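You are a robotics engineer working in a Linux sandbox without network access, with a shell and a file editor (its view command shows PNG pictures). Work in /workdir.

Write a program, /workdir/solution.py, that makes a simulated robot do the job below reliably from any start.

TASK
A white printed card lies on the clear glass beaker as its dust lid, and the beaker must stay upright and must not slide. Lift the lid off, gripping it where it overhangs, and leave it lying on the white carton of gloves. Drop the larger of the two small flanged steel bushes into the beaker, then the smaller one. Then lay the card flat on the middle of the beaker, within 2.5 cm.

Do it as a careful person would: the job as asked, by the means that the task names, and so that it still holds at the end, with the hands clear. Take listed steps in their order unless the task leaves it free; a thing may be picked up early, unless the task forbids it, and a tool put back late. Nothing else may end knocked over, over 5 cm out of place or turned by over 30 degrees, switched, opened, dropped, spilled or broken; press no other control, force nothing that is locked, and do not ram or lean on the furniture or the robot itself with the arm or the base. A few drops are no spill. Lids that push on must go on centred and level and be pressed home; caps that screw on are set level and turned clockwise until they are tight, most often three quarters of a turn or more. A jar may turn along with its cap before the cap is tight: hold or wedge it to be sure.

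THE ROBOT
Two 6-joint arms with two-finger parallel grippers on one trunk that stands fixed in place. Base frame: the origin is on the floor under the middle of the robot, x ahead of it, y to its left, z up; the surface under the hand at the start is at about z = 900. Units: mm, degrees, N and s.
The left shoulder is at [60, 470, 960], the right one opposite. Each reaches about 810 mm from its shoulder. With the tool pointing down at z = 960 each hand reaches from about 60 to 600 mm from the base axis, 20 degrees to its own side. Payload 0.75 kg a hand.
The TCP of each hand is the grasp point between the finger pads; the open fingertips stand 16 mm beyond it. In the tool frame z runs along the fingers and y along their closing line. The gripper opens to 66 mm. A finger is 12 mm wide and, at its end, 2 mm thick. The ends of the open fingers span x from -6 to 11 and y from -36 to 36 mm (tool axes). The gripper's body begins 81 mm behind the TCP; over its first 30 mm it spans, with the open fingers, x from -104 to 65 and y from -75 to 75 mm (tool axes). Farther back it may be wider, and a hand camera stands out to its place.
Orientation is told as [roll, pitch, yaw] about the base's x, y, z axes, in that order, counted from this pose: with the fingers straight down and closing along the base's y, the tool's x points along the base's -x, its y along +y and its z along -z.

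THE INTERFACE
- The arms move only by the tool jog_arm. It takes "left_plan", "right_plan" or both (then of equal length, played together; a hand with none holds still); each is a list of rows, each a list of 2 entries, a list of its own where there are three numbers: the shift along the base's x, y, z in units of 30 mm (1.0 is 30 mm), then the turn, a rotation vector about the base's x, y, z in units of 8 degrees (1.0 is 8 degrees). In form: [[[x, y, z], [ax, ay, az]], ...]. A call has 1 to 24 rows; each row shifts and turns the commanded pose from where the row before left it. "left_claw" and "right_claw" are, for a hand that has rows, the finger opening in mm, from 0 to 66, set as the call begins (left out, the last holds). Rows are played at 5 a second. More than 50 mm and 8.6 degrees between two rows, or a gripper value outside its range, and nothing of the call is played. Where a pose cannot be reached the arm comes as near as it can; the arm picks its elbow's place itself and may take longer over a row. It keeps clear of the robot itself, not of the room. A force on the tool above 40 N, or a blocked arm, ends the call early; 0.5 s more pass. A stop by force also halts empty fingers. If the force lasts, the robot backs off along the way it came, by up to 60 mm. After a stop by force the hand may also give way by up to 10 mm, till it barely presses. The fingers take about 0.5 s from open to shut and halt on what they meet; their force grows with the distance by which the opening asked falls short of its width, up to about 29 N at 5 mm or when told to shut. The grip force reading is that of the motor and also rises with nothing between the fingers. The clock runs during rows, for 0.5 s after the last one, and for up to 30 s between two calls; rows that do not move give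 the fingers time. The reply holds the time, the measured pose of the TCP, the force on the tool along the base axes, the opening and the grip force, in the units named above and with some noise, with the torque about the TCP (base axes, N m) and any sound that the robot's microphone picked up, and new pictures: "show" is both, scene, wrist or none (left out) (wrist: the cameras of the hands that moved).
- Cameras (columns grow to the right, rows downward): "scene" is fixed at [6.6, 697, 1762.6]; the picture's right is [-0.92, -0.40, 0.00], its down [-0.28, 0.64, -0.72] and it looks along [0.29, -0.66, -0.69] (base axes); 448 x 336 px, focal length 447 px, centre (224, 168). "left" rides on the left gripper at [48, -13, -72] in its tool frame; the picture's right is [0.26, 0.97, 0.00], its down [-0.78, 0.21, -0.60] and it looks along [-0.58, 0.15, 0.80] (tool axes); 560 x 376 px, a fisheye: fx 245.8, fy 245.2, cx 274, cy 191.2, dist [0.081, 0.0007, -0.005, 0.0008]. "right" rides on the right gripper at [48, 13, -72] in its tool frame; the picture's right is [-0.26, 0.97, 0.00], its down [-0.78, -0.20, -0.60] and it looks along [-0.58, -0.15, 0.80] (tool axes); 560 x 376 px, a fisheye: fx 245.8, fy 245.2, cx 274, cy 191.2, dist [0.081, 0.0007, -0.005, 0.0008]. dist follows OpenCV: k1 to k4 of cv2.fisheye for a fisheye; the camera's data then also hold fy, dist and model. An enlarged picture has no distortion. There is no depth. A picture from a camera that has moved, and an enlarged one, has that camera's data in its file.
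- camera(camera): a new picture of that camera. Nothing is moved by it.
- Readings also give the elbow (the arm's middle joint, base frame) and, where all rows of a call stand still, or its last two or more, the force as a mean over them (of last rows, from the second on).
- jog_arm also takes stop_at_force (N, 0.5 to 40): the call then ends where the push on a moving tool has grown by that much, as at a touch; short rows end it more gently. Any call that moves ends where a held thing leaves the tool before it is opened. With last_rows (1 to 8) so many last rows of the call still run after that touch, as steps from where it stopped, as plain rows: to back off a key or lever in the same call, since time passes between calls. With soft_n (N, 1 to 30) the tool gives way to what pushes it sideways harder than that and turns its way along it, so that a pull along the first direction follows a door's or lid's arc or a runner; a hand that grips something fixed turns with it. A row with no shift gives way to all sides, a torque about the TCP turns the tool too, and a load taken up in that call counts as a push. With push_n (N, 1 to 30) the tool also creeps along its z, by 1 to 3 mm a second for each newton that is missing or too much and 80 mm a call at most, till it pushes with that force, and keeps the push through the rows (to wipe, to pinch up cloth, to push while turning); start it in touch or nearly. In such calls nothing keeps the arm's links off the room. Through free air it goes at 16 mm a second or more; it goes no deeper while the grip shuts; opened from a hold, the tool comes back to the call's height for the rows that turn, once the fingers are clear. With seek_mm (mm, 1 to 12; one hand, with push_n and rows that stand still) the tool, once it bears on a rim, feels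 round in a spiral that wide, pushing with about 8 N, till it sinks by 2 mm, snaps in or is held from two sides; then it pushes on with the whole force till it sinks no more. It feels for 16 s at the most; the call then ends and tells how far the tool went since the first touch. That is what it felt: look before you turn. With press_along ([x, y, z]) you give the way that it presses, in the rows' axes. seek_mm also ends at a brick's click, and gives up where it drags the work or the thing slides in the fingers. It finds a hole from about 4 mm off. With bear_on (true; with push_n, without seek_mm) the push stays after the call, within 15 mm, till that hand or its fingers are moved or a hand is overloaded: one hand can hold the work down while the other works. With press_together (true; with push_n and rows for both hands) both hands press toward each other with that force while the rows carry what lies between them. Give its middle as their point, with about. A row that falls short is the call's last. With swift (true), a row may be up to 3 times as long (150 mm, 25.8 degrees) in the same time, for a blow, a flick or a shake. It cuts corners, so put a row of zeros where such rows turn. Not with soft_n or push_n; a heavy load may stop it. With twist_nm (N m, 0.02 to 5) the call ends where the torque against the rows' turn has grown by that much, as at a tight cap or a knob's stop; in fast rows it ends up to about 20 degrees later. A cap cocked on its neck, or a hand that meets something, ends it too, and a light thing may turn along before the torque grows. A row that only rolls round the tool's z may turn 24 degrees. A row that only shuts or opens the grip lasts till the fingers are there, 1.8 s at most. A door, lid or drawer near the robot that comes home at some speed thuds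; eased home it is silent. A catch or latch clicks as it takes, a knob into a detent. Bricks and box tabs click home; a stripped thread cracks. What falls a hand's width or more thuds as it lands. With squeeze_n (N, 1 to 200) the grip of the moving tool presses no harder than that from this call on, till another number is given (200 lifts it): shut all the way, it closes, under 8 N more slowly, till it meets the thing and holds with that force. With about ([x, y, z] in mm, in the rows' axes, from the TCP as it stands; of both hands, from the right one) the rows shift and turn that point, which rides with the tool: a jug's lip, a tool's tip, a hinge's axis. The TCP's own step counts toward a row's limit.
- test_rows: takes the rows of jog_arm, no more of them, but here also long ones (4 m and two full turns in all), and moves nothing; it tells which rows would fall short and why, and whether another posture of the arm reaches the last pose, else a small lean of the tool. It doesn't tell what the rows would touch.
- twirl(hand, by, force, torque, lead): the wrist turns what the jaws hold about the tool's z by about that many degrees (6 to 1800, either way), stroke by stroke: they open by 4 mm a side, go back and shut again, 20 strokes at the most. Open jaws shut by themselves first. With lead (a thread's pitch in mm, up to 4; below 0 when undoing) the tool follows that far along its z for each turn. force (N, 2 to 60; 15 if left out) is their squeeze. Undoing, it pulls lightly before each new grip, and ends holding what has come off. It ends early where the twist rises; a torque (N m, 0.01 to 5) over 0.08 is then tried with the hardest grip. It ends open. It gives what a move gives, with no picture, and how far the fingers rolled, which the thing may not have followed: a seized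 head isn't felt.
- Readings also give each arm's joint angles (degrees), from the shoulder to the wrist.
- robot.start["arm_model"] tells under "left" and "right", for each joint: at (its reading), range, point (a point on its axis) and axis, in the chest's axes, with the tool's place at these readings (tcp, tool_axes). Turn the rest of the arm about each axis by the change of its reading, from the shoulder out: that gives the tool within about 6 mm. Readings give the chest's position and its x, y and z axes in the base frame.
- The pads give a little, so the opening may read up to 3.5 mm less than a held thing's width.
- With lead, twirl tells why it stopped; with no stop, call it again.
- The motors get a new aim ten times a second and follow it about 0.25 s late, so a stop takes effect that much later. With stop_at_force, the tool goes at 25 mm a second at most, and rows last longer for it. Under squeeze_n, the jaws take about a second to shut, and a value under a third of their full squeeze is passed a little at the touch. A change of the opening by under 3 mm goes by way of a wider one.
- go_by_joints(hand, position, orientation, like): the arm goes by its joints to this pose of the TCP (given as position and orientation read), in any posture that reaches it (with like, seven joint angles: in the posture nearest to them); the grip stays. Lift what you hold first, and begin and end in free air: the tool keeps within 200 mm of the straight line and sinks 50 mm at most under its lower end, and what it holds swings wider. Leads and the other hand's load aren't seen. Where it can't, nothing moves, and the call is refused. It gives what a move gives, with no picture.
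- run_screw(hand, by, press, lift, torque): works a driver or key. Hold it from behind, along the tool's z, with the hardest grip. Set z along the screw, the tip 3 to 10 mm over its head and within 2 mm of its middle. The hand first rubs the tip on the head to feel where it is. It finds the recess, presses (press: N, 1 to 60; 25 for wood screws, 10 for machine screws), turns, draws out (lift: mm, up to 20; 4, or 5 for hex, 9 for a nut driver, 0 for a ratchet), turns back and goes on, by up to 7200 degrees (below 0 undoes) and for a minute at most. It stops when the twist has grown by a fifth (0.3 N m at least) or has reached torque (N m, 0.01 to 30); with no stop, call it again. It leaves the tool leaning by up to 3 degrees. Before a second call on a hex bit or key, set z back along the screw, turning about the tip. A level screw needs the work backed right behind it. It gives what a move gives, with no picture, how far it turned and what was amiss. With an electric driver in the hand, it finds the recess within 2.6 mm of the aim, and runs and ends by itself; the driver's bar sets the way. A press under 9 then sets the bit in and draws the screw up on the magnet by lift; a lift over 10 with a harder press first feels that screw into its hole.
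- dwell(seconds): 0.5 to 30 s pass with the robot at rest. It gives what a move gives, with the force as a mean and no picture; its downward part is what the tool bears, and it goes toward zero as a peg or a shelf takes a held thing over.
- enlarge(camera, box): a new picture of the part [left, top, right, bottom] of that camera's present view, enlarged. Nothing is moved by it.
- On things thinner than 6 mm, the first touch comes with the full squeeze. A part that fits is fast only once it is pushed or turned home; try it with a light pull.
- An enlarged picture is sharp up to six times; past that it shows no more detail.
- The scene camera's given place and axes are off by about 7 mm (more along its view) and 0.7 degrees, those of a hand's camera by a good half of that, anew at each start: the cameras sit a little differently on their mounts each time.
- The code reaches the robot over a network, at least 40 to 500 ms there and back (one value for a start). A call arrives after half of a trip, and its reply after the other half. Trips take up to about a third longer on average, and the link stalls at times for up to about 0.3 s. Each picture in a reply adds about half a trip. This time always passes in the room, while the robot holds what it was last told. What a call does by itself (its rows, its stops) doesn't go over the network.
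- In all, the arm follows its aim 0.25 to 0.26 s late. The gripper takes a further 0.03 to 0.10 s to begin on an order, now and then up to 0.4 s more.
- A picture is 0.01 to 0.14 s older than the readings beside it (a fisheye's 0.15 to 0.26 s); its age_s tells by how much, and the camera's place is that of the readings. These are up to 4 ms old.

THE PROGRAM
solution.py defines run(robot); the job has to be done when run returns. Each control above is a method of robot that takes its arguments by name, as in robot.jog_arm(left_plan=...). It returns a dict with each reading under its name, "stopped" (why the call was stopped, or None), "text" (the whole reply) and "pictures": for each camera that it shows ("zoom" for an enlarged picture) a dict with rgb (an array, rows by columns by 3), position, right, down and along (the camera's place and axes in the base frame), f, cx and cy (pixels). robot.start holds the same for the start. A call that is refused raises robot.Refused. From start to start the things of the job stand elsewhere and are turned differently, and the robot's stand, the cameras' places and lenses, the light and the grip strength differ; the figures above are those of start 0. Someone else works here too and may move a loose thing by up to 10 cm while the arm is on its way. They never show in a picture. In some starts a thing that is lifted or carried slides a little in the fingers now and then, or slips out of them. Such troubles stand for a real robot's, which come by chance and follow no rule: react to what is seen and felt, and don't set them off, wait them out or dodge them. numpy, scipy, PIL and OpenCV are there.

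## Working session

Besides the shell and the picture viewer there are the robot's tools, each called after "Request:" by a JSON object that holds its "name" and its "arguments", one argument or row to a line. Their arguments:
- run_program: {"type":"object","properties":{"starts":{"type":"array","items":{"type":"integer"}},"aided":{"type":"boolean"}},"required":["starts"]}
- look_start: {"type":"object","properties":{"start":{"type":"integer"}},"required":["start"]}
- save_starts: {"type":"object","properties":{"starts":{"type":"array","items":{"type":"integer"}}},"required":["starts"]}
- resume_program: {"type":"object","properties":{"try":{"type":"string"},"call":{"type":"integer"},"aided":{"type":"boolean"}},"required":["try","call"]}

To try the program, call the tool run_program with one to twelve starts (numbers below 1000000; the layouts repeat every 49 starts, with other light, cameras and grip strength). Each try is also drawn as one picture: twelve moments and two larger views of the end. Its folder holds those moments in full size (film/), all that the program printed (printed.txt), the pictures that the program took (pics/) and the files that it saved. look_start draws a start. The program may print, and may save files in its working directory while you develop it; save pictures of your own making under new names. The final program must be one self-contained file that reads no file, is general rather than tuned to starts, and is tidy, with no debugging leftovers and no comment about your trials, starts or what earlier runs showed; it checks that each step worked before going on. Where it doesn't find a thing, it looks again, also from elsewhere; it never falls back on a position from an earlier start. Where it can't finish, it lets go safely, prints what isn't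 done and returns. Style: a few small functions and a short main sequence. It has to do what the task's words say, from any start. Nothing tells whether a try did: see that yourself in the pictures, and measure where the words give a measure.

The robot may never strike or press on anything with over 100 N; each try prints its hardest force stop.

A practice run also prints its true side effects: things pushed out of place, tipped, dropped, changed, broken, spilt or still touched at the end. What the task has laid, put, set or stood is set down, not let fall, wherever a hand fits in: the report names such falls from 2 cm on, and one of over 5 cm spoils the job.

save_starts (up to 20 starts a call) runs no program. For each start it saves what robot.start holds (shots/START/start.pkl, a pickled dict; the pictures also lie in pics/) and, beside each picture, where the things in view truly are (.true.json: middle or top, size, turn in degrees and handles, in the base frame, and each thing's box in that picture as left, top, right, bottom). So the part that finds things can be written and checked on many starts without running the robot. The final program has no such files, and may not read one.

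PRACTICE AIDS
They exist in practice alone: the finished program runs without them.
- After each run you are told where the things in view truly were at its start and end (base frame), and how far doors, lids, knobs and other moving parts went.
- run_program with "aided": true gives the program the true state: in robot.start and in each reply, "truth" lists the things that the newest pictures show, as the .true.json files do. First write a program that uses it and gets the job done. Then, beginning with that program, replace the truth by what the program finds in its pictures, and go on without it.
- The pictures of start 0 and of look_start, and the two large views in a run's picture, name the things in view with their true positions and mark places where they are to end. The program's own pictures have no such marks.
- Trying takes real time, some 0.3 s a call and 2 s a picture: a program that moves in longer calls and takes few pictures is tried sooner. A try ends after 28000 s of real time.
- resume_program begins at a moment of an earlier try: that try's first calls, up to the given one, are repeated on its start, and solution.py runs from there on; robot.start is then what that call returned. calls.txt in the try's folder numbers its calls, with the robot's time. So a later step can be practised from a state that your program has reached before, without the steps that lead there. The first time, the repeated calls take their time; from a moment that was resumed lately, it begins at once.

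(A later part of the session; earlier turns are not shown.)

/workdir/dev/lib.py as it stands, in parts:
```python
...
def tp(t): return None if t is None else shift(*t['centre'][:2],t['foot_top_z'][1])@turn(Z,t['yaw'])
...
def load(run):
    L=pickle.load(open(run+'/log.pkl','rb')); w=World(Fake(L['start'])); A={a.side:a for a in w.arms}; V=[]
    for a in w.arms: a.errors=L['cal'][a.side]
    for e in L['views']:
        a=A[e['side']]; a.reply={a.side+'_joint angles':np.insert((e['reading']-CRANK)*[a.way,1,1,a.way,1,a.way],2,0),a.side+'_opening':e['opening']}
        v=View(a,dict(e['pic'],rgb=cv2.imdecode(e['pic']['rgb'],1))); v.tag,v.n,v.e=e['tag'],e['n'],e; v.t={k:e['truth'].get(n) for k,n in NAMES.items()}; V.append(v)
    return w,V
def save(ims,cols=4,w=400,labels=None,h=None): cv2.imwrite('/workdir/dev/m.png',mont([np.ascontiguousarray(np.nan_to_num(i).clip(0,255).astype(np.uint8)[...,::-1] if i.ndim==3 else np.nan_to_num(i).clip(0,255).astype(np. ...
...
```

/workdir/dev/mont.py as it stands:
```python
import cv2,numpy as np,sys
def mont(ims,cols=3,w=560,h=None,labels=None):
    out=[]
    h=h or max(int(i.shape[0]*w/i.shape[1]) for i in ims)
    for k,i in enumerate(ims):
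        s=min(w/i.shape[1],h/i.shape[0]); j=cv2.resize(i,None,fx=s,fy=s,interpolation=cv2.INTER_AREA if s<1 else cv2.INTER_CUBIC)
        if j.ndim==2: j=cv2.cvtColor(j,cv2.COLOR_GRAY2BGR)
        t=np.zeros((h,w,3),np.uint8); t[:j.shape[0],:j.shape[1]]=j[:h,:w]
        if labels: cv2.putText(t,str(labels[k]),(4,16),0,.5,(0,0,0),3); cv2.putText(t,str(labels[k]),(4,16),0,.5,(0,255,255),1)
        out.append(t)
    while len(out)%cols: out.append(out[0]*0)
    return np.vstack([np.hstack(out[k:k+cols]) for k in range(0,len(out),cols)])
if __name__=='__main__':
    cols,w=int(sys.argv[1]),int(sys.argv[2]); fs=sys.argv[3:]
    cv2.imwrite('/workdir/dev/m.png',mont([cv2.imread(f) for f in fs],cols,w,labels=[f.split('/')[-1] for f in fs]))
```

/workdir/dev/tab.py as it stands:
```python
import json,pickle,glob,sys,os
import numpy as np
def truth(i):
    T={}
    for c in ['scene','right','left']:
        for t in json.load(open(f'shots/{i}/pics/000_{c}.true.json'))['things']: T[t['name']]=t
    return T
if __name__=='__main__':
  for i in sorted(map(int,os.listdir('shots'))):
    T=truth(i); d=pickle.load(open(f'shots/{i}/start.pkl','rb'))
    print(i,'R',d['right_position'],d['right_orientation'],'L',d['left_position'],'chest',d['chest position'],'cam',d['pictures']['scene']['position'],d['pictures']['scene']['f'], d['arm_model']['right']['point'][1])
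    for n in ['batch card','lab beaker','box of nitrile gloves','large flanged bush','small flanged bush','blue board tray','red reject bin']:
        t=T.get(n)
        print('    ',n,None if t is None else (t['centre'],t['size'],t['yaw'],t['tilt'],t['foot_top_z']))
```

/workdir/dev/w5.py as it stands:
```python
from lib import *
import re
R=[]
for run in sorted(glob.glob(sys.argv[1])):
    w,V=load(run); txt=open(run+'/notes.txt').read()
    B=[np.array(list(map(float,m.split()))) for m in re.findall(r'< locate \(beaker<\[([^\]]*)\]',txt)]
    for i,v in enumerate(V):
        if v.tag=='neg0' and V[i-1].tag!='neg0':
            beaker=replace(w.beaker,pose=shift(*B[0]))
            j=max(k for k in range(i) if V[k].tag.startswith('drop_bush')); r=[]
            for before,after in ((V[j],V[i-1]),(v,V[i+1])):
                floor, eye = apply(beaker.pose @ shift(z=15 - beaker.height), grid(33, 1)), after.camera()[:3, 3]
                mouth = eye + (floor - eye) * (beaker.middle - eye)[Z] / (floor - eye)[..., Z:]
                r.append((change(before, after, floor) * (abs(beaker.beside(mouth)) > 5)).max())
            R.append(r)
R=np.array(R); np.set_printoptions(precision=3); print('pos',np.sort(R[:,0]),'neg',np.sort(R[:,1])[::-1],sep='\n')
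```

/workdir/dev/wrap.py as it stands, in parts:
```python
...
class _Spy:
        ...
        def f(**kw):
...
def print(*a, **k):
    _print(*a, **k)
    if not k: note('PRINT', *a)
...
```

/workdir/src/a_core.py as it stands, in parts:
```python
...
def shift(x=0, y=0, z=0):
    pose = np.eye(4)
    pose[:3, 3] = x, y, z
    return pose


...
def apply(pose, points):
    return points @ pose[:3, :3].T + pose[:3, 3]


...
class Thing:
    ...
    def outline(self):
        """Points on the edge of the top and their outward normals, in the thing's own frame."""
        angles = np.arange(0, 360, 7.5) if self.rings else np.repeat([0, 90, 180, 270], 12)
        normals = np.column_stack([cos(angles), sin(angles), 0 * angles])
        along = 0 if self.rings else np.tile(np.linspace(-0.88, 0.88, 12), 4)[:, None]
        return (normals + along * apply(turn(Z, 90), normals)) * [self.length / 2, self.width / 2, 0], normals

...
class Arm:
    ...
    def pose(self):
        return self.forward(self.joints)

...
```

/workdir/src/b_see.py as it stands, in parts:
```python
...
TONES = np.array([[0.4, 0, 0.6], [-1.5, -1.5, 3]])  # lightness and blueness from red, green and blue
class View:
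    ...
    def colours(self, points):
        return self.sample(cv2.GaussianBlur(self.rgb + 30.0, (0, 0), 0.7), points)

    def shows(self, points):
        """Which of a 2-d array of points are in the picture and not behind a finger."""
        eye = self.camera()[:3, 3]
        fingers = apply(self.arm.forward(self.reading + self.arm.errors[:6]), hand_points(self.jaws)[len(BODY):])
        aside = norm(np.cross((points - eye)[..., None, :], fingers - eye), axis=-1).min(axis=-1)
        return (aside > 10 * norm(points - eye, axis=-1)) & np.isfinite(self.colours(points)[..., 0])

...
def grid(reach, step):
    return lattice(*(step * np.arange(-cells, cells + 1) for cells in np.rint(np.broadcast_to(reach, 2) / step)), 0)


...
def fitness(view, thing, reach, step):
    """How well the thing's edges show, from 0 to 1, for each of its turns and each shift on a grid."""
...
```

```bash
cd /workdir && awk '/> drop_bush .*small/{f=1} f' runs/016_start50/notes.txt | cut -c1-200 | sed -n 12,75p
```

```text
 471.1  545     #158 r 10 claw 66 [344.9, -44.3, 1080.6] F [-4.3, -4.1, -5.5] open 65.7 0.0  
 471.1  545       miss [-0.  -0.4 -1.6] q [ 53.  31.  51.   8.  80. 132.] dq [-0.   0.1  0.2  0.   0.  -0. ]
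 471.1  548 < match (view#159, small bush<[344.5 -20.  920. ] 0.0> ERR[-1.5 -3.   0. ]) -> (0.93, <[344.5 -20.  920. ] 0.0>) cpu 0.1
 471.1  548 < inspect (small bush<[344.5 -20.  920. ] 0.0> ERR[-1.5 -3.   0. ]) -> view#159 cpu 0.3
 471.1  548 < locate (small bush<[344.5 -20.  920. ] 0.0> ERR[-1.5 -3.   0. ]) -> view#159 cpu 0.3
 471.1  548 > plan_bush (., small bush<[344.5 -20.  920. ] 0.0> ERR[-1.5 -3.   0. ])
 471.1  548 < plan_bush (small bush<[344.5 -20.  920. ] 0.0> ERR[-1.5 -3.   0. ]) -> (right, (<[ 345.6  -19.3 1058.7] -150.0>, <[345.6 -19.3 922.7] -150.0>), (<[ 436.6  -51.2 1058.7] -130.0>, <[436.6 
 477.9  553     #160 r 24 claw 36 [344.1, -19.3, 1059.9] F [-9.9, -18.8, -8.3] open 35.7 0.0  
 479.2  553     #161 r 3 claw 36 [344.1, -19.2, 1060.2] F [0.9, 0.9, -1.5] open 35.7 0.0  
 479.2  553       miss [-0.2  1.7  1.1] q [ 62.  36.  47. -10.  80.  32.] dq [ 0.1  0.3 -0.7  0.1  0.3 -0.2]
 481.9  556     #162 r 9 claw None [345.9, -22.3, 962.5] F [1.7, 2.4, -1.2] open 35.7 0.0  
 481.9  556       miss [0.9 0.  0.2] q [ 61.  36.  65. -11.  63.  35.] dq [-0.1  0.2 -0.3  0.2  0.2 -0.1]
 481.9  556 > confirm (right, small bush<[344.5 -20.  920. ] 0.0> ERR[-1.5 -3.   0. ])
 481.9  558 < match (view#163, small bush<[344.5 -20.  920. ] 0.0> ERR[-1.5 -3.   0. ]) -> (0.87, <[343.5 -21.  920. ] 0.0>) cpu 0.0
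 481.9  558 < confirm (right, small bush<[344.5 -20.  920. ] 0.0> ERR[-1.5 -3.   0. ]) -> <[-1. -1.  0.] 0.0> cpu 0.0
 485.0  560     #164 r 10 claw None [344.7, -23.9, 923.1] F [-1.0, -1.0, -2.3] open 35.7 0.1  
 485.0  560       miss [ 0.1 -0.1  0.2] q [ 62.  38.  70. -13.  56.  37.] dq [ 0.   0.1 -0.3 -0.   0.4  0.1]
 486.3  561     #165 r 2 claw 0 [344.8, -23.8, 923.4] F [-0.5, -0.7, 0.4] open 15.2 21.9  
 489.3  565     #166 r 11 claw None [342.2, -21.7, 1060.4] F [4.8, 6.8, 4.8] open 15.2 22.4  
 489.3  565         T small flanged bush [346.0, -18.0, 1048.0] 109.0 1
 489.3  565       miss [-0.9  0.1  1.1] q [ 62.  35.  48. -11.  80.  32.] dq [ 0.1 -0.2  0.1 -0.1 -0.   0.1]
 492.6  569     #167 r 13 claw None [435.9, -52.9, 1061.9] F [4.2, 3.8, 1.8] open 15.2 21.7  
 492.6  569         T small flanged bush [438.0, -49.0, 1045.0] 129.0 1
 492.6  569       miss [ 0.1 -0.9  0.1] q [48. 41. 38.  1. 81. -2.] dq [-0.1  0.  -0.1  0.2  0.3 -0.1]
 492.6  569 > confirm (right, beaker<[435.8 -52.2 995. ] -0.0> ERR[-1.2 -1.2  0. ])
 492.6  571 < match (view#168, beaker<[435.8 -52.2 995. ] -0.0> ERR[-1.2 -1.2  0. ]) -> (0.40, <[435.8 -52.2 995. ] -0.0>) cpu 0.0
 492.6  571 < confirm (right, beaker<[435.8 -52.2 995. ] -0.0> ERR[-1.2 -1.2  0. ]) -> <[0. 0. 0.] 0.0> cpu 0.0
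 495.4  577     #170 r 6 claw None [436.5, -51.7, 1060.4] F [1.0, 3.1, -1.0] open 15.2 22.7  
 495.4  577         T small flanged bush [439.0, -48.0, 1044.0] 129.0 2
 495.4  577       miss [ 0.9  0.4 -2.2] q [48. 41. 39.  1. 80. -2.] dq [-0.   0.   0.4 -0.  -0.5 -0.1]
 498.5  580     #171 r 12 claw None [436.6, -53.0, 999.3] F [7.4, 6.5, 0.8] open 15.1 21.6  
 498.5  580         T small flanged bush [438.0, -49.0, 983.0] 129.0 2
 498.5  580       miss [-0.1 -0.4 -2.4] q [48. 40. 52.  1. 68. -3.] dq [-0.   0.2  0.1  0.   0.  -0.3]
 500.2  582     #172 r 5 claw None [437.9, -52.7, 1005.0] F [2.6, 2.2, 0.8] open 15.1 22.2  
 500.2  582         T small flanged bush [439.0, -48.0, 989.0] 129.0 2
 500.2  582       miss [1.2 0.1 3.7] q [48. 40. 51.  1. 69. -2.] dq [-0.  -0.  -0.6 -0.2  0.3  0.1]
 502.0  584     #173 r 5 claw None [436.6, -52.5, 1002.4] F [5.3, 4.9, 1.3] open 15.1 21.9  
 502.0  584         T small flanged bush [438.0, -48.0, 986.0] 129.0 2
 502.0  584       miss [0.  0.2 0.8] q [48. 40. 52.  1. 68. -3.] dq [-0.  -0.  -0.1  0.1  0.  -0.2]
 503.3  586     #174 r 2 claw 24 [436.6, -52.5, 1001.9] F [11.9, 10.9, 4.8] open 24.1 0.0  
 503.3  586         T small flanged bush [440.0, -49.0, 937.0] 129.0 0
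 506.1  588     #175 r 10 claw None [435.1, -54.1, 1065.3] F [-12.7, -14.3, -11.2] open 24.1 0.1  
 506.1  588       miss [-0.7 -1.4  3.2] q [48. 40. 39.  0. 81. -2.] dq [ 0.1 -0.6  0.4 -0.3 -0.1  0.2]
 506.1  588 > gained (., view#169)
 508.0  589     #176 r 6 claw None [436.2, -53.0, 1060.9] F [11.3, 10.8, 6.8] open 24.1 0.1  
 508.0  589       miss [-0.   0.5 -2. ] q [48. 41. 38.  1. 81. -2.] dq [ 0.   0.2  0.   0.1  0.  -0.1]
 508.0  592 < gained (view#169) -> False cpu 0.1
 511.2  595     #179 r 8 claw None [367.8, -15.6, 1117.1] F [0.4, 1.6, -2.4] open 24.1 0.0  
 511.2  595       miss [-0.6  0.8 -3.7] q [54. 35. 39.  6. 81.  3.] dq [ 0.1  0.2  0.3  0.  -0.1  0. ]
 511.2  595 > gained (., view#178)
 513.5  598     #180 r 8 claw None [436.3, -52.4, 1061.9] F [11.9, 13.7, 9.2] open 24.1 0.0  
 513.5  598       miss [-0.   0.5  1.8] q [48. 41. 38.  1. 81. -3.] dq [ 0.   0.  -0.3  0.1  0.1 -0.2]
 513.5  600 < gained (view#178) -> False cpu 0.1
 513.5  600 NEG False
 513.5  600 > gained (., view#157)
 519.5  604     #182 r 24 claw None [402.7, -103.6, 1168.8] F [15.8, 14.3, 12.1] open 24.1 0.0  
 521.9  606     #183 r 7 claw None [397.8, -109.5, 1177.7] F [-1.4, -0.8, -3.1] open 24.1 0.1  
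 521.9  606       miss [-0.8  0.   0.1] q [ 43.  21.  50.  11.  78. 121.] dq [ 0.1 -0.1  0.1 -0.1  0.   0.3]
 521.9  608 < gained (view#157) -> False cpu 0.1
 525.0  613     #186 r 8 claw None [327.6, -87.2, 1235.4] F [6.2, 6.9, 10.8] open 24.1 0.0  
 525.0  613       miss [ 0.4 -2.2  3.2] q [ 49.  15.  50.  15.  78. 126.] dq [-0.1 -0.4  0.  -0.3 -0.1 -0.1]
 525.0  613 > gained (., view#185)
 527.5  615     #187 r 8 claw None [398.5, -109.6, 1174.8] F [-5.9, -6.4, -10.7] open 24.1 0.1  
 527.5  615       miss [ 1.1 -0.8 -3.1] q [ 42.  21.  50.  11.  78. 121.] dq [-0.2  0.3  0.   0.1  0.3 -0.2]
```

View /workdir/runs/016_start50/film.png

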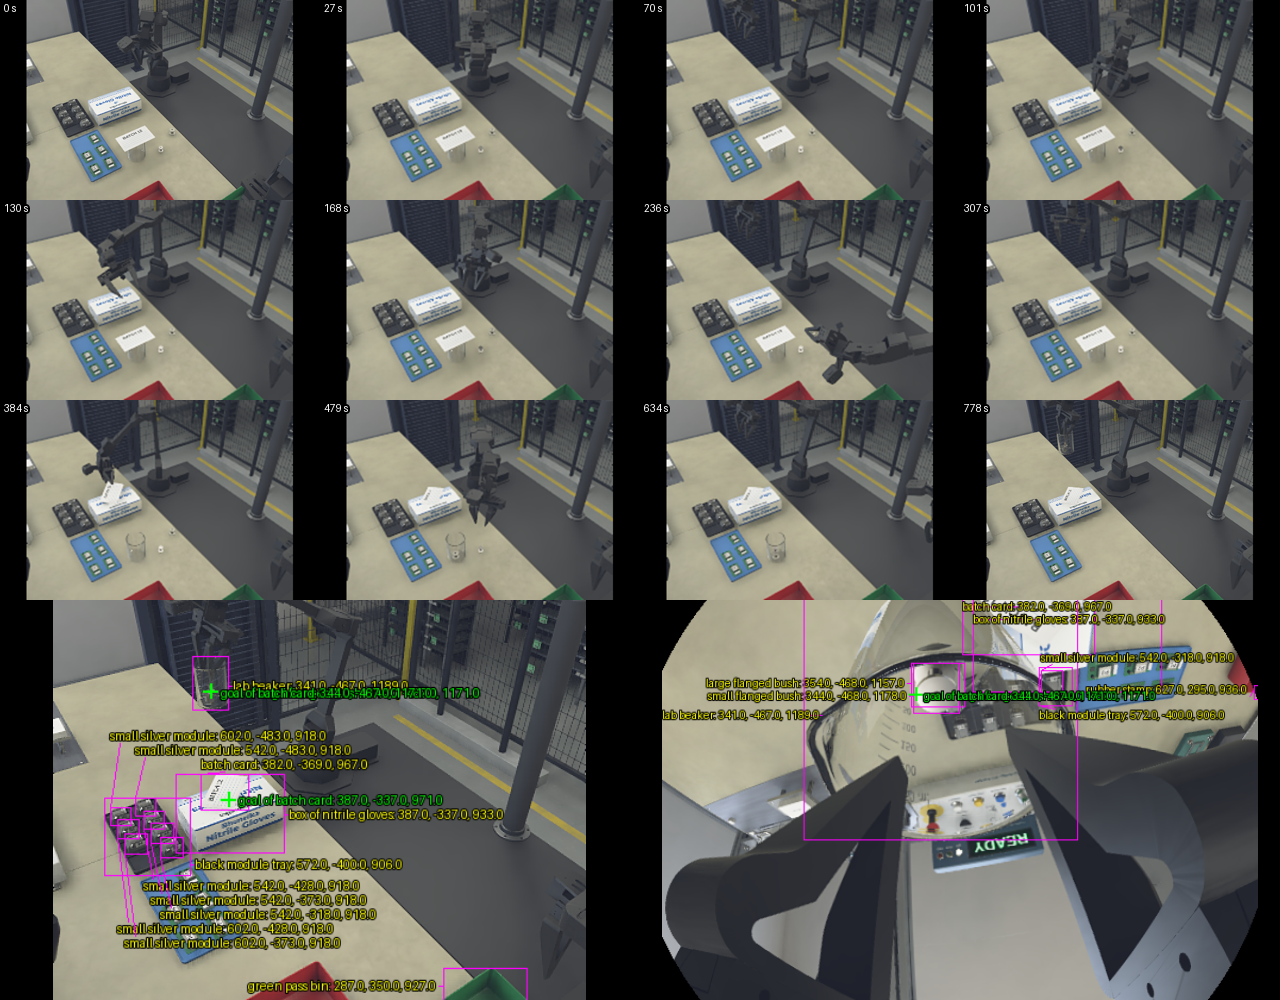

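```bash
cd /workdir && awk '/does not show/{f=1} f' runs/016_start50/notes.txt | grep -vE " miss |NEG|> gained|inspect" | awk '/< survey/{s=0} !s; /> survey/{s=1}' | cut -c1-170 | grep -vE "claw (None|66).*open (24.1|65)" | head -70
```

```text
 527.5  618 ! drop_bush TROUBLE the small bush does not show in the beaker
 527.5  618 PRINT Trouble: the small bush does not show in the beaker
 527.5  618 > drop_bush (., small bush<[344.5 -20.  920. ] 0.0> ERR[-95.5  29.  -27. ])
 535.7  626 < gained (view#169) -> False cpu 0.1
 541.2  634 < gained (view#192) -> False cpu 0.1
 549.4  642 < gained (view#157) -> False cpu 0.1
 554.9  650 < gained (view#199) -> False cpu 0.1
 554.9  650 > locate (., beaker<[435.8 -52.2 995. ] -0.0> ERR[-1.2 -1.2  0. ])
 557.5  653 < match (view#204, beaker<[435.8 -52.2 995. ] -0.0> ERR[-1.2 -1.2  0. ]) -> (0.64, <[435.8 -52.2 995. ] -0.0>) cpu 0.1
 557.5  653 < locate (beaker<[435.8 -52.2 995. ] -0.0> ERR[-1.2 -1.2  0. ]) -> view#204 cpu 0.2
 557.5  653 > locate (., small bush<[344.5 -20.  920. ] 0.0> ERR[-95.5  29.  -27. ])
 560.9  656 < match (view#206, small bush<[344.5 -20.  920. ] 0.0> ERR[-95.5  29.  -27. ]) -> (0.34, <[438.  -52.5 920. ] 0.0>) cpu 0.1
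 576.7  668 < match (view#210, small bush<[344.5 -20.  920. ] 0.0> ERR[-95.5  29.  -27. ]) -> (0.33, <[428.5 -65.  920. ] 0.0>) cpu 0.1
 576.7  668 > survey (.)
 641.7  722 < survey () -> None cpu 0.3
 652.4  733     #238 l 24 claw 66 [350.7, 472.8, 1233.3] F [10.4, -1.3, 10.8] open 66.0 0.1  
 653.6  733     #239 l 2 claw 66 [350.5, 473.2, 1233.1] F [0.3, -1.2, 0.5] open 66.0 0.0  
 661.7  740 < match (view#242, small bush<[444. -77. 920.] 0.0> ERR[  4. -28. -27.]) -> (0.67, <[438.5 -48.  920. ] 0.0>) cpu 0.1
 661.7  740 < locate (small bush<[438.5 -48.  920. ] 0.0> ERR[ -1.5   1.  -27. ]) -> view#242 cpu 6.0
 661.7  740 > plan_bush (., small bush<[438.5 -48.  920. ] 0.0> ERR[ -1.5   1.  -27. ])
 661.7  741 ! plan_bush TROUBLE neither arm can take the small bush to the beaker
 661.7  741 ! drop_bush TROUBLE neither arm can take the small bush to the beaker
 661.7  741 PRINT Trouble: neither arm can take the small bush to the beaker
 661.7  741 > drop_bush (., small bush<[438.5 -48.  920. ] 0.0> ERR[ -1.5   1.  -27. ])
 661.7  741 > locate (., beaker<[435.8 -52.2 995. ] -0.0> ERR[-1.2 -1.2  0. ])
 661.7  741 > survey (.)
 723.6  794 < survey () -> None cpu 0.3
 729.7  799     #269 l 20 claw 66 [350.4, 474.1, 1233.5] F [0.9, 0.8, 2.0] open 66.0 0.1  
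 735.4  803 < match (view#271, beaker<[ 539.2 -221.2  995. ] 0.0> ERR[ 102.2 -170.2    0. ]) -> (0.38, <[ 544.3 -235.4  995. ] 0.0>) cpu 0.1
 735.4  803 < locate (beaker<[ 544.3 -235.4  995. ] 0.0> ERR[ 107.3 -184.4    0. ]) -> view#271 cpu 1.5
 735.4  803 > locate (., small bush<[438.5 -48.  920. ] 0.0> ERR[ -1.5   1.  -27. ])
 740.3  807 < match (view#273, small bush<[438.5 -48.  920. ] 0.0> ERR[ -1.5   1.  -27. ]) -> (0.67, <[439.  -51.5 920. ] 0.0>) cpu 0.1
 740.3  807 < locate (small bush<[439.  -51.5 920. ] 0.0> ERR[ -1.   -2.5 -27. ]) -> view#273 cpu 0.3
 740.3  807 > plan_bush (., small bush<[439.  -51.5 920. ] 0.0> ERR[ -1.   -2.5 -27. ])
 740.3  808 < plan_bush (small bush<[439.  -51.5 920. ] 0.0> ERR[ -1.   -2.5 -27. ]) -> (right, (<[ 439.9  -50.5 1058.7] -130.0>, <[439.9 -50.5 922.7] -130.0>), (<[ 545.4
 747.1  811     #274 r 24 claw 36 [438.5, -56.3, 1068.3] F [-9.2, -9.8, -4.0] open 35.7 0.0  
 750.5  813     #275 r 13 claw 36 [439.9, -51.4, 1061.2] F [11.9, 13.4, 8.6] open 35.7 0.1  
 753.0  816     #276 r 9 claw None [442.9, -50.3, 990.8] F [0.9, 0.4, 12.2] open 32.4 0.1  
 753.0  816 ! drop_bush TROUBLE the right arm is 26 mm off its path
 753.0  816 PRINT Trouble: the right arm is 26 mm off its path
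 759.0  824     #277 r 2 claw 52.4 [442.6, -50.5, 990.8] F [-4.9, -5.1, 9.0] open 32.8 0.1  
 759.0  824         T small flanged bush [440.0, -51.0, 937.0] 129.0 0
 761.7  829     #278 r 10 claw None [430.2, -63.2, 1001.1] F [7.8, 8.4, 1.8] open 37.5 0.1  
 761.7  829         T large flanged bush [435.0, -60.0, 923.0] -8.0 1
 761.7  829         T lab beaker [426.0, -68.0, 956.0] 92.0 1
 761.7  829         T small flanged bush [429.0, -66.0, 945.0] 131.0 1
 761.7  829 PRINT Trouble: the right arm is 26 mm off its path
 767.7  839     #279 r 2 claw 57.5 [429.4, -64.1, 1000.4] F [1.3, -0.1, -2.3] open 37.7 0.1  
 770.5  844     #280 r 10 claw None [419.3, -73.5, 1034.5] F [9.5, 7.7, 3.4] open 37.8 0.0  
 770.5  844         T large flanged bush [425.0, -71.0, 957.0] -8.0 1
 770.5  844         T lab beaker [417.0, -79.0, 989.0] 92.0 1
 770.5  844         T small flanged bush [419.0, -77.0, 978.0] 132.0 1
 772.5  847     #281 r 6 claw None [417.7, -74.3, 1053.2] F [-2.9, -3.1, -4.7] open 37.9 0.0  
 772.5  847         T large flanged bush [424.0, -72.0, 975.0] -8.0 1
 772.5  847         T lab beaker [415.0, -80.0, 1007.0] 92.0 1
 772.5  847         T small flanged bush [418.0, -78.0, 997.0] 132.0 1
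 778.0  857     #282 r 24 claw 66 [347.5, -461.3, 1233.0] F [-1.9, 1.2, -4.2] open 38.1 0.0  
 778.0  857         T large flanged bush [354.0, -468.0, 1157.0] -58.0 2
 778.0  857         T lab beaker [341.0, -467.0, 1189.0] 42.0 2
 778.0  857         T small flanged bush [344.0, -468.0, 1178.0] 82.0 2
 778.0  857 PRINT Not done: drop the small bush into the beaker; lay the card on the middle of the beaker
 778.0  857 cal {'right': array([ 1.7,  0.4, -0.3, -4.8,  0. , -4.9, -2. , -0.8,  9.7, -0.3,  0.3,  0.2]), 'left': array([ 0.7, -0.4,  0.5, -2.4, -0.3,  0.1,  3.1,  6.2, 
```

```bash
cd /workdir/dev && cat > w6.py <<'E'
from lib import *
w,V=load('../runs/016_start50'); B={v.n:v for v in V}
b=replace(w.beaker,pose=shift(435.8,-52.2,995)); ims=[];lab=[]
for n in (169,177,157,184):
    ims.append(B[n].colours(apply(b.pose@shift(z=15-95),grid(50,.25)))-30); lab.append(str(n))
for n in (169,177,157,184): ims.append(B[n].rgb); lab.append(str(n))
save(ims,4,350,lab,350)
E
python w6.py; python w5.py '../runs/016_*'; cd ..; grep -E " T |PRINT|> (lay_card|drop_bush)" runs/016_start52/notes.txt | grep -v bush.*flanged | cut -c1-120 | head -50
```

```text
pos
[0.    0.003 0.039 0.041 0.151 0.152 0.169 0.18  0.196 0.215 0.235 0.261 0.295 0.363 0.431 0.435 0.515 0.548 0.571 0.583 0.594 0.601 0.602 0.614 0.649 0.683 0.754]
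neg
[0.051 0.026 0.016 0.014 0.008 0.005 0.001 0.    0.    0.    0.    0.    0.    0.    0.    0.    0.    0.    0.    0.    0.    0.    0.    0.    0.    0.    0.   ]
   0.0    0         T batch card [531.0, 50.0, 996.0] -180.0 0
   0.0    0         T box of nitrile gloves [425.0, -252.0, 933.0] -87.0 0
   0.0    0         T large flanged bush [454.0, 11.0, 911.0] 180.0 0
   0.0    0         T lab beaker [531.0, 48.0, 947.0] 90.0 0
   0.0    0         T small flanged bush [336.0, 235.0, 910.0] 158.0 0
 304.6  380 > lay_card (., carton<[ 426.7 -250.8  966. ] -84.0> ERR[1.7 1.2 0. ], 10)
 355.8  432         T batch card [532.0, 50.0, 1003.0] 180.0 6
 359.2  437         T batch card [534.0, 49.0, 1091.0] 180.0 6
 364.4  443         T batch card [390.0, -255.0, 1083.0] 148.0 9
 367.1  449         T batch card [391.0, -257.0, 1083.0] 148.0 9
 370.9  454         T batch card [393.0, -257.0, 998.0] 148.0 9
 373.1  456         T batch card [393.0, -257.0, 987.0] 148.0 9
 374.5  458         T batch card [392.0, -257.0, 974.0] 148.0 8
 377.5  462         T batch card [392.0, -257.0, 967.0] 148.0 0
 397.6  481 > drop_bush (., large bush<[454.5  14.5 922. ] 0.0> ERR[0.5 3.5 0. ])
 425.3  507         T lab beaker [572.0, 117.0, 947.0] 100.0 0
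 434.6  518         T large flanged bush [453.0, 12.0, 1046.0] 179.0 0
 437.5  522         T large flanged bush [532.0, 52.0, 1045.0] 170.0 10
 437.5  524 PRINT Trouble: the beaker is no longer where it was
 440.9  527         T large flanged bush [453.0, 13.0, 1050.0] 180.0 1
 446.3  534         T large flanged bush [452.0, 12.0, 913.0] 180.0 0
 448.0  537         T large flanged bush [454.0, 10.0, 911.0] 180.0 1
 455.6  542 > drop_bush (., large bush<[454.5  14.  922. ] 0.0> ERR[0.5 3.  0. ])
 485.9  574         T large flanged bush [453.0, 14.0, 1048.0] 180.0 1
 488.9  578         T large flanged bush [571.0, 118.0, 1045.0] -160.0 10
 491.7  586         T large flanged bush [572.0, 120.0, 1045.0] -161.0 10
 494.5  589         T large flanged bush [571.0, 122.0, 998.0] -160.0 10
 496.3  591         T large flanged bush [572.0, 121.0, 1003.0] -160.0 10
 497.4  592         T large flanged bush [588.0, 112.0, 915.0] -163.0 0
 507.6  609 > drop_bush (., small bush<[334.  237.5 920. ] 0.0> ERR[-2.   2.5  0. ])
 535.8  639         T small flanged bush [335.0, 234.0, 1047.0] 158.0 0
 539.9  643         T small flanged bush [576.0, 120.0, 1047.0] 173.0 40
 542.8  650         T small flanged bush [576.0, 115.0, 1048.0] 173.0 40
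 545.5  653         T small flanged bush [575.0, 117.0, 1004.0] 173.0 40
 546.9  654         T small flanged bush [571.0, 128.0, 914.0] 129.0 0
 557.2  665 > lay_card (., beaker<[570.8 125.6 995. ] 0.9> ERR[-1.2  8.6  0. ], 21)
 615.1  706         T batch card [392.0, -257.0, 975.0] 149.0 9
 616.5  708         T batch card [395.0, -258.0, 988.0] 148.0 10
 620.1  711         T batch card [394.0, -258.0, 1080.0] 149.0 10
 625.8  717         T batch card [573.0, 120.0, 1093.0] -166.0 6
 627.3  718         T batch card [573.0, 122.0, 1094.0] -165.0 6
 629.7  722         T batch card [572.0, 122.0, 1089.0] -165.0 6
 633.1  725         T batch card [572.0, 121.0, 1018.0] -165.0 6
 635.5  727         T batch card [572.0, 122.0, 1005.0] -165.0 6
 636.9  729         T batch card [572.0, 121.0, 996.0] -165.0 0
 666.1  749 PRINT Done.
```

View /workdir/dev/m.png

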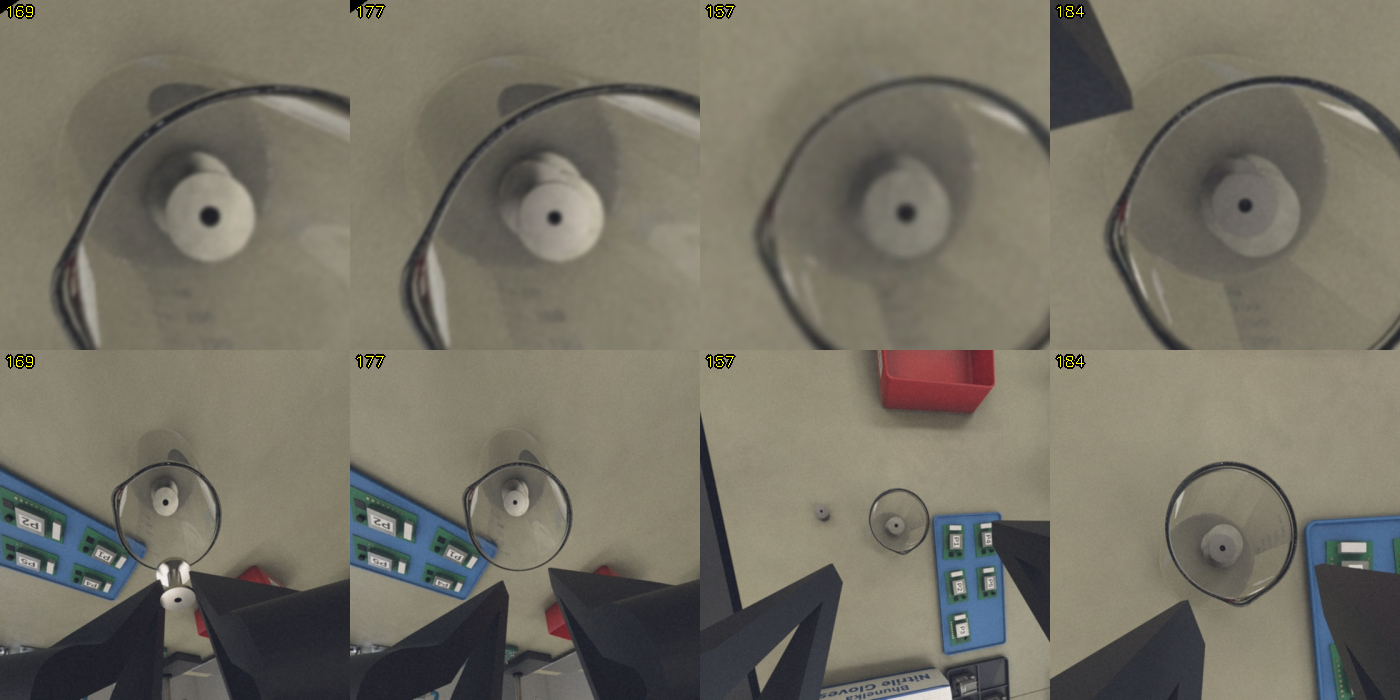

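```bash
cd /workdir; grep -E " T batch|PRINT|> (lay_card|drop_bush)|claw (0|30) |< match.*card" runs/016_start58/notes.txt | awk '/> lay_card/{f=1} f' | cut -c1-150 | head -70; echo; for t in beaker 'large bush' 'small bush' carton; do echo $t; for d in runs/01[56]_*; do awk '/> inspect/{f=1} /< inspect/{f=0} f' $d/notes.txt | grep "< match.*, $t" | sed -E 's/.*-> \(0\.([0-9]+).*/\1/'; done | sort -n | tr '\n' ' '; echo; done
```

```text
 297.9  377 > lay_card (., carton<[ 308.5 -257.7  966. ] -2.0> ERR[-2.5  1.3  0. ], 10)
 302.6  385 < match (view#100, card<[445.8 -50.9 997. ] -0.5> ERR[-0.2 -0.9  0. ]) -> (0.84, <[445.8 -52.  997. ] -0.5>) cpu 0.9
 314.8  399     #103 r 24 claw 30 [381.4, -192.4, 1137.9] F [1.5, 2.6, 7.7] open 30.0 0.1  
 320.0  403     #104 r 23 claw 30 [322.4, -30.6, 1109.8] F [0.9, 7.6, 1.0] open 30.0 0.0  
 320.0  406 < match (view#105, card<[445.8 -52.  997. ] -0.5> ERR[-0.2 -2.   0. ]) -> (0.88, <[446.9 -50.9 997. ] -0.5>) cpu 0.3
 330.2  413     #109 r 2 claw 0 [370.4, -26.4, 1019.1] F [1.8, 1.8, 0.3] open 1.2 26.7  
 330.2  413         T batch card [447.0, -50.0, 1002.0] -180.0 7
 333.4  417         T batch card [447.0, -49.0, 1092.0] 180.0 7
 338.9  423         T batch card [441.0, -311.0, 1137.0] 166.0 97
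 344.3  429         T batch card [359.0, -296.0, 1106.0] -93.0 79
 348.4  433         T batch card [309.0, -286.0, 1084.0] -92.0 11
 350.8  437         T batch card [310.0, -287.0, 1080.0] -92.0 11
 354.4  442         T batch card [309.0, -287.0, 997.0] -91.0 11
 356.6  446         T batch card [310.0, -286.0, 984.0] -91.0 11
 357.8  447     #118 r 2 claw 30 [290.9, -342.5, 983.8] F [1.6, -1.7, -2.6] open 30.2 0.0  
 357.8  447         T batch card [310.0, -288.0, 974.0] -92.0 7
 360.6  451         T batch card [310.0, -287.0, 967.0] -91.0 0
 377.0  472 < match (view#126, card<[ 308.6 -256.   968. ] -2.0> ERR[-1.4 31.   0. ]) -> (0.83, <[ 308.5 -287.5  968. ] 88.0>) cpu 0.8
 377.0  472 > drop_bush (., large bush<[ 319. -107.  922.] 0.0> ERR[-1.  0.  0.])
 401.1  499     #137 r 2 claw 0 [322.3, -98.5, 923.4] F [-1.2, -2.5, 0.3] open 19.9 26.7  
 422.0  530 > drop_bush (., small bush<[375.   47.5 920. ] 0.0> ERR[ 0.  -0.5  0. ])
 475.5  580     #172 r 2 claw 0 [367.8, 62.2, 929.8] F [0.9, 0.9, 0.8] open 12.7 26.0  
 502.7  620 > lay_card (., beaker<[446.8 -51.9 995. ] -0.5> ERR[-0.2 -0.9  0. ], 21)
 515.5  634 < match (view#194, card<[ 308.4 -259.3  968. ] -2.0> ERR[-1.6 27.7  0. ]) -> (0.86, <[ 308.5 -287.6  968. ] 88.0>) cpu 0.9
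 526.6  647     #197 r 24 claw 30 [309.2, -383.0, 1074.2] F [15.9, -3.2, 0.0] open 30.0 0.1  
 529.0  649     #198 r 9 claw 30 [294.7, -392.8, 1079.6] F [-0.1, -0.2, -2.0] open 30.0 0.0  
 529.0  652 < match (view#199, card<[ 308.5 -287.6  968. ] 88.0> ERR[-1.5 -0.6  0. ]) -> (0.77, <[ 308.5 -288.7  968. ] 88.0>) cpu 0.3
 540.3  662         T batch card [311.0, -287.0, 974.0] -91.0 7
 541.5  663     #204 r 2 claw 0 [291.0, -343.0, 983.7] F [-2.5, 0.6, -1.1] open 1.2 27.1  
 541.5  663         T batch card [311.0, -285.0, 984.0] -91.0 10
 544.9  668         T batch card [308.0, -284.0, 1082.0] -91.0 10
 550.3  675         T batch card [381.0, -312.0, 1093.0] -121.0 101
 555.7  682         T batch card [463.0, -269.0, 1162.0] 157.0 69
 559.9  686         T batch card [461.0, -57.0, 1092.0] 172.0 4
 561.9  691         T batch card [460.0, -60.0, 1090.0] 171.0 4
 565.3  694         T batch card [461.0, -58.0, 1016.0] 172.0 4
 567.3  696         T batch card [461.0, -61.0, 1006.0] 171.0 4
 568.5  697     #213 r 2 claw 30 [369.8, -26.0, 1022.3] F [-2.6, -6.3, -1.4] open 30.0 0.1  
 568.5  697         T batch card [460.0, -61.0, 996.0] 171.0 0
 586.7  712 < match (view#219, card<[445.8 -50.9 997. ] -0.5> ERR[-14.2  10.1   0. ]) -> (0.82, <[460.9 -63.  997. ] -10.5>) cpu 0.9
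 586.7  712 PRINT Trouble: the card does not lie squarely on the beaker
 586.7  712 > lay_card (., beaker<[445.8 -50.9 995. ] -0.5> ERR[-1.2  0.1  0. ], 21)
 589.8  716 < match (view#221, card<[445.8 -50.9 997. ] -0.5> ERR[-14.2  10.1   0. ]) -> (0.79, <[459.8 -63.  997. ] -8.5>) cpu 0.9
 596.6  721     #222 r 24 claw 30 [405.6, -116.4, 1150.4] F [9.0, 18.4, 5.4] open 30.0 0.1  
 601.8  724     #223 r 23 claw 30 [329.8, -70.8, 1109.1] F [0.7, 4.9, 0.5] open 30.0 0.1  
 601.8  725 < match (view#224, card<[459.8 -63.  997. ] -8.5> ERR[-0.2 -2.   0. ]) -> (0.84, <[461. -62. 997.] -10.5>) cpu 0.3
 615.0  734     #230 r 2 claw 0 [372.4, -49.7, 1015.7] F [1.1, 1.5, -0.4] open 1.2 26.6  
 615.0  734         T batch card [462.0, -61.0, 1003.0] 171.0 6
 618.2  737         T batch card [462.0, -59.0, 1094.0] 172.0 5
 620.6  740         T batch card [447.0, -49.0, 1090.0] 164.0 6
 622.6  743         T batch card [447.0, -48.0, 1092.0] 165.0 6
 626.0  746         T batch card [448.0, -50.0, 1019.0] 164.0 6
 628.1  748         T batch card [447.0, -48.0, 1007.0] 165.0 5
 629.4  749     #237 r 2 claw 30 [358.1, -28.3, 1020.9] F [1.8, 4.0, -0.1] open 30.0 0.1  
 629.4  749         T batch card [446.0, -48.0, 997.0] 165.0 1
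 647.7  765 < match (view#243, card<[445.8 -50.9 997. ] -0.5> ERR[-1.2 -2.9  0. ]) -> (0.82, <[446.9 -49.8 997. ] -16.5>) cpu 0.9
 656.6  771 PRINT Done.

beaker
38 45 47 47 49 50 50 50 50 50 50 51 51 52 52 52 53 53 53 54 54 54 54 54 55 55 56 57 57 58 58 58 58 59 60 61 61 61 61 61 62 62 62 62 62 63 63 63 63 63 63 63 63 64 64 64 64 64 64 64 64 64 64 65 65 65 65 65 66 66 66 66 66 66 67 67 67 67 68 68 71 
large bush
78 79 79 82 83 84 85 85 85 85 85 85 86 86 86 86 86 87 87 87 87 88 88 88 88 88 88 88 88 88 88 89 89 89 89 89 89 89 89 89 89 89 90 90 90 90 90 90 90 90 91 91 
small bush
33 34 44 67 67 85 85 85 85 85 89 89 90 90 90 90 90 91 91 91 91 91 92 92 92 92 92 92 92 92 92 92 92 92 92 93 93 93 93 93 93 93 93 93 93 93 93 93 93 94 94 94 94 94 94 94 95 
carton
38 38 38 39 40 40 40 41 41 42 42 42 42 42 43 43 44 44 44 44 44 45 45 46 46 46 46 46 46 46 46 48 49 49 49 50 50 51 51 52 52 52 52 52 52 53 54 76 77 77 77 77 77 78 78 78 78 79 79 80 80 80 80 80 80 80 81 81 81 82 82 97 97 97 98 98 98 98 98 98 98 98 98 98 98 98 98 98 98 98 98 98 98 98 98 98 98 98 98 98 98 98 98 98 98 98 98 98 98 98 98 98 98 98 98 98 98 98 99 
```

```bash
cd /workdir/dev && cat > w7.py <<'E'
from lib import *
import re
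RINGS=[((71,0),(67,92)),((71,0),),((70,0),),((68,0),(72,0)),((69,0),(72,0),(67,92))]
I=[];C=[];F=[];CF=[]
for run in sorted(glob.glob('../runs/01[56]_*'))[int(sys.argv[1])::2]:
    w,V=load(run)
    for v in V:
        if v.t['beaker'] is None or v.n<100 or v.t['beaker']['centre'][2]>950: continue
        P=shift(*tp(v.t['beaker'])[:3,3])
        if v.tag in ('inspect:beaker','confirm:beaker'):
            g=grid(130,1); near=norm(g,axis=-1)<14; t=[];f=[]
            for r in RINGS:
                b=replace(w.beaker,pose=P,rings=r); s=fitness(v,b,130,1)[0]
                vis=v.shows(apply(P,b.outline()[0][None])).mean() if 'conf' in v.tag else 1
                t.append(s[near].max()/vis); f.append(s[norm(g,axis=-1)>22].max())
            (I if 'insp' in v.tag else C).append(t); (F if 'insp' in v.tag else CF).append(f)
np.set_printoptions(precision=2)
for n,a in (('insp',I),('conf',C)): print(n,len(a),np.sort(a,axis=0)[[0,1,2,len(a)//2]].T.tolist().__repr__()[:0],*np.sort(a,axis=0)[[0,1,2,len(a)//2]].T)
for n,a in (('false',F),('cfalse',CF)): print(n,len(a),*np.sort(a,axis=0)[[-1,-2,-3,len(a)//2]].T)
E
(python w7.py 0 > /tmp/a0 & python w7.py 1 > /tmp/a1; wait); cat /tmp/a0 /tmp/a1
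```

```text
insp 41  [0.47 0.49 0.49 0.6 ] [0.64 0.65 0.67 0.82] [0.7  0.7  0.72 0.81] [0.66 0.67 0.68 0.78] [0.53 0.54 0.54 0.63]
conf 37  [0.5  0.52 0.53 0.66] [0.7  0.7  0.71 0.85] [0.72 0.73 0.73 0.87] [0.67 0.67 0.68 0.8 ] [0.56 0.58 0.59 0.68]
false 41 [0.41 0.41 0.4  0.35] [0.56 0.53 0.52 0.47] [0.57 0.54 0.53 0.49] [0.55 0.51 0.51 0.46] [0.41 0.39 0.39 0.33]
cfalse 37 [0.43 0.41 0.4  0.29] [0.53 0.52 0.52 0.47] [0.54 0.54 0.53 0.47] [0.51 0.5  0.5  0.44] [0.44 0.43 0.4  0.31]
insp 40  [0.44 0.47 0.47 0.62] [0.34 0.59 0.65 0.88] [0.34 0.64 0.68 0.87] [0.31 0.56 0.6  0.81] [0.41 0.49 0.5  0.67]
conf 36  [0.42 0.51 0.51 0.61] [0.65 0.65 0.66 0.82] [0.67 0.67 0.74 0.86] [0.6  0.63 0.69 0.79] [0.5  0.54 0.57 0.66]
false 40 [0.41 0.4  0.39 0.33] [0.52 0.52 0.51 0.48] [0.54 0.51 0.51 0.47] [0.53 0.49 0.49 0.44] [0.41 0.38 0.38 0.33]
cfalse 36 [0.44 0.42 0.41 0.3 ] [0.61 0.58 0.56 0.46] [0.61 0.6  0.56 0.45] [0.58 0.55 0.53 0.42] [0.46 0.41 0.4  0.32]
```

```bash
cd /workdir/dev && cat > w8.py <<'E'
from lib import *
def ef(view,points,signed,mode):
    tones = ndimage.gaussian_filter(np.log(view.colours(points)) @ TONES.T, (1, 1, 0))
    slope = np.nan_to_num(np.tensordot([1, 1j], np.gradient(tones, axis=(0, 1)), 1))
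    s,e=mode
    g=(lambda a: ndimage.gaussian_filter(a,s)) if s else (lambda a:a)
    return g(np.sum(slope ** 2, axis=-1)) / (g(np.sum(abs(slope) ** 2, axis=-1)) + e ** 2)
MODES=[(0,.02),(0.7,.02),(1,.02),(1,.03),(1,.045),(1.5,.03)]
I=[];C=[];F=[];CF=[];ims=[]
for run in sorted(glob.glob('../runs/01[56]_*'))[int(sys.argv[1])::2]:
    w,V=load(run)
    for v in V:
        if v.t['beaker'] is None or v.n<100 or v.t['beaker']['centre'][2]>950 or (run.endswith('t50') and v.n>250): continue
        P=shift(*tp(v.t['beaker'])[:3,3])
        if v.tag in ('inspect:beaker','confirm:beaker'):
            g=grid(130,1); near=norm(g,axis=-1)<14; t=[];f=[]
            for m in MODES:
                edge_field=partial(ef,mode=m)
                b=replace(w.beaker,pose=P,rings=((70,0),)); s=fitness(v,b,130,1)[0]
                vis=v.shows(apply(P,b.outline()[0][None])).mean() if 'conf' in v.tag else 1
                t.append(s[near].max()/vis); f.append(s[norm(g,axis=-1)>22].max())
            (I if 'insp' in v.tag else C).append(t); (F if 'insp' in v.tag else CF).append(f)
np.set_printoptions(precision=2)
for n,a in (('insp',I),('conf',C)): print(n,len(a),*np.sort(a,axis=0)[[0,1,2,len(a)//2]].T)
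for n,a in (('false',F),('cfalse',CF)): print(n,len(a),*np.sort(a,axis=0)[[-1,-2,-3,len(a)//2]].T)
E
(python w8.py 0 > /tmp/a0 & python w8.py 1 > /tmp/a1; wait); cat /tmp/a0 /tmp/a1
```

```text
insp 41 [0.7  0.7  0.72 0.81] [0.7  0.7  0.72 0.81] [0.7  0.7  0.72 0.81] [0.7  0.7  0.72 0.81] [0.7  0.7  0.72 0.81] [0.7  0.7  0.72 0.81]
conf 37 [0.72 0.73 0.73 0.87] [0.72 0.73 0.73 0.87] [0.72 0.73 0.73 0.87] [0.72 0.73 0.73 0.87] [0.72 0.73 0.73 0.87] [0.72 0.73 0.73 0.87]
false 41 [0.57 0.54 0.53 0.49] [0.57 0.54 0.53 0.49] [0.57 0.54 0.53 0.49] [0.57 0.54 0.53 0.49] [0.57 0.54 0.53 0.49] [0.57 0.54 0.53 0.49]
cfalse 37 [0.54 0.54 0.53 0.47] [0.54 0.54 0.53 0.47] [0.54 0.54 0.53 0.47] [0.54 0.54 0.53 0.47] [0.54 0.54 0.53 0.47] [0.54 0.54 0.53 0.47]
insp 39 [0.64 0.68 0.7  0.87] [0.64 0.68 0.7  0.87] [0.64 0.68 0.7  0.87] [0.64 0.68 0.7  0.87] [0.64 0.68 0.7  0.87] [0.64 0.68 0.7  0.87]
conf 36 [0.67 0.67 0.74 0.86] [0.67 0.67 0.74 0.86] [0.67 0.67 0.74 0.86] [0.67 0.67 0.74 0.86] [0.67 0.67 0.74 0.86] [0.67 0.67 0.74 0.86]
false 39 [0.54 0.51 0.51 0.47] [0.54 0.51 0.51 0.47] [0.54 0.51 0.51 0.47] [0.54 0.51 0.51 0.47] [0.54 0.51 0.51 0.47] [0.54 0.51 0.51 0.47]
cfalse 36 [0.61 0.6  0.56 0.45] [0.61 0.6  0.56 0.45] [0.61 0.6  0.56 0.45] [0.61 0.6  0.56 0.45] [0.61 0.6  0.56 0.45] [0.61 0.6  0.56 0.45]
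```

```bash
cd /workdir/dev && sed -i 's/edge_field=partial(ef,mode=m)/fitness.__globals__["edge_field"]=partial(ef,mode=m)/' w8.py && (python w8.py 0 > /tmp/a0 & python w8.py 1 > /tmp/a1; wait); cat /tmp/a0 /tmp/a1
```

```text
insp 41 [0.7  0.7  0.72 0.81] [0.71 0.72 0.74 0.84] [0.7  0.71 0.74 0.83] [0.66 0.68 0.7  0.79] [0.58 0.61 0.62 0.7 ] [0.64 0.66 0.67 0.78]
conf 37 [0.72 0.73 0.73 0.87] [0.73 0.76 0.76 0.88] [0.74 0.75 0.76 0.88] [0.7  0.72 0.73 0.83] [0.63 0.66 0.68 0.75] [0.67 0.7  0.7  0.81]
false 41 [0.57 0.54 0.53 0.49] [0.58 0.55 0.54 0.48] [0.58 0.56 0.56 0.48] [0.56 0.53 0.53 0.46] [0.53 0.49 0.49 0.42] [0.57 0.55 0.55 0.46]
cfalse 37 [0.54 0.54 0.53 0.47] [0.53 0.53 0.52 0.47] [0.53 0.53 0.53 0.47] [0.52 0.5  0.5  0.44] [0.5  0.48 0.48 0.4 ] [0.51 0.51 0.51 0.45]
insp 39 [0.64 0.68 0.7  0.87] [0.65 0.68 0.7  0.89] [0.64 0.68 0.68 0.88] [0.58 0.63 0.64 0.83] [0.48 0.52 0.57 0.74] [0.54 0.6  0.6  0.82]
conf 36 [0.67 0.67 0.74 0.86] [0.66 0.67 0.76 0.87] [0.65 0.67 0.74 0.86] [0.6  0.62 0.72 0.83] [0.53 0.55 0.67 0.77] [0.57 0.61 0.7  0.81]
false 39 [0.54 0.51 0.51 0.47] [0.55 0.51 0.5  0.47] [0.55 0.51 0.5  0.47] [0.53 0.49 0.49 0.46] [0.48 0.47 0.47 0.43] [0.53 0.49 0.49 0.45]
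cfalse 36 [0.61 0.6  0.56 0.45] [0.64 0.59 0.56 0.46] [0.66 0.58 0.56 0.46] [0.58 0.57 0.55 0.43] [0.55 0.52 0.51 0.42] [0.62 0.56 0.55 0.43]
```

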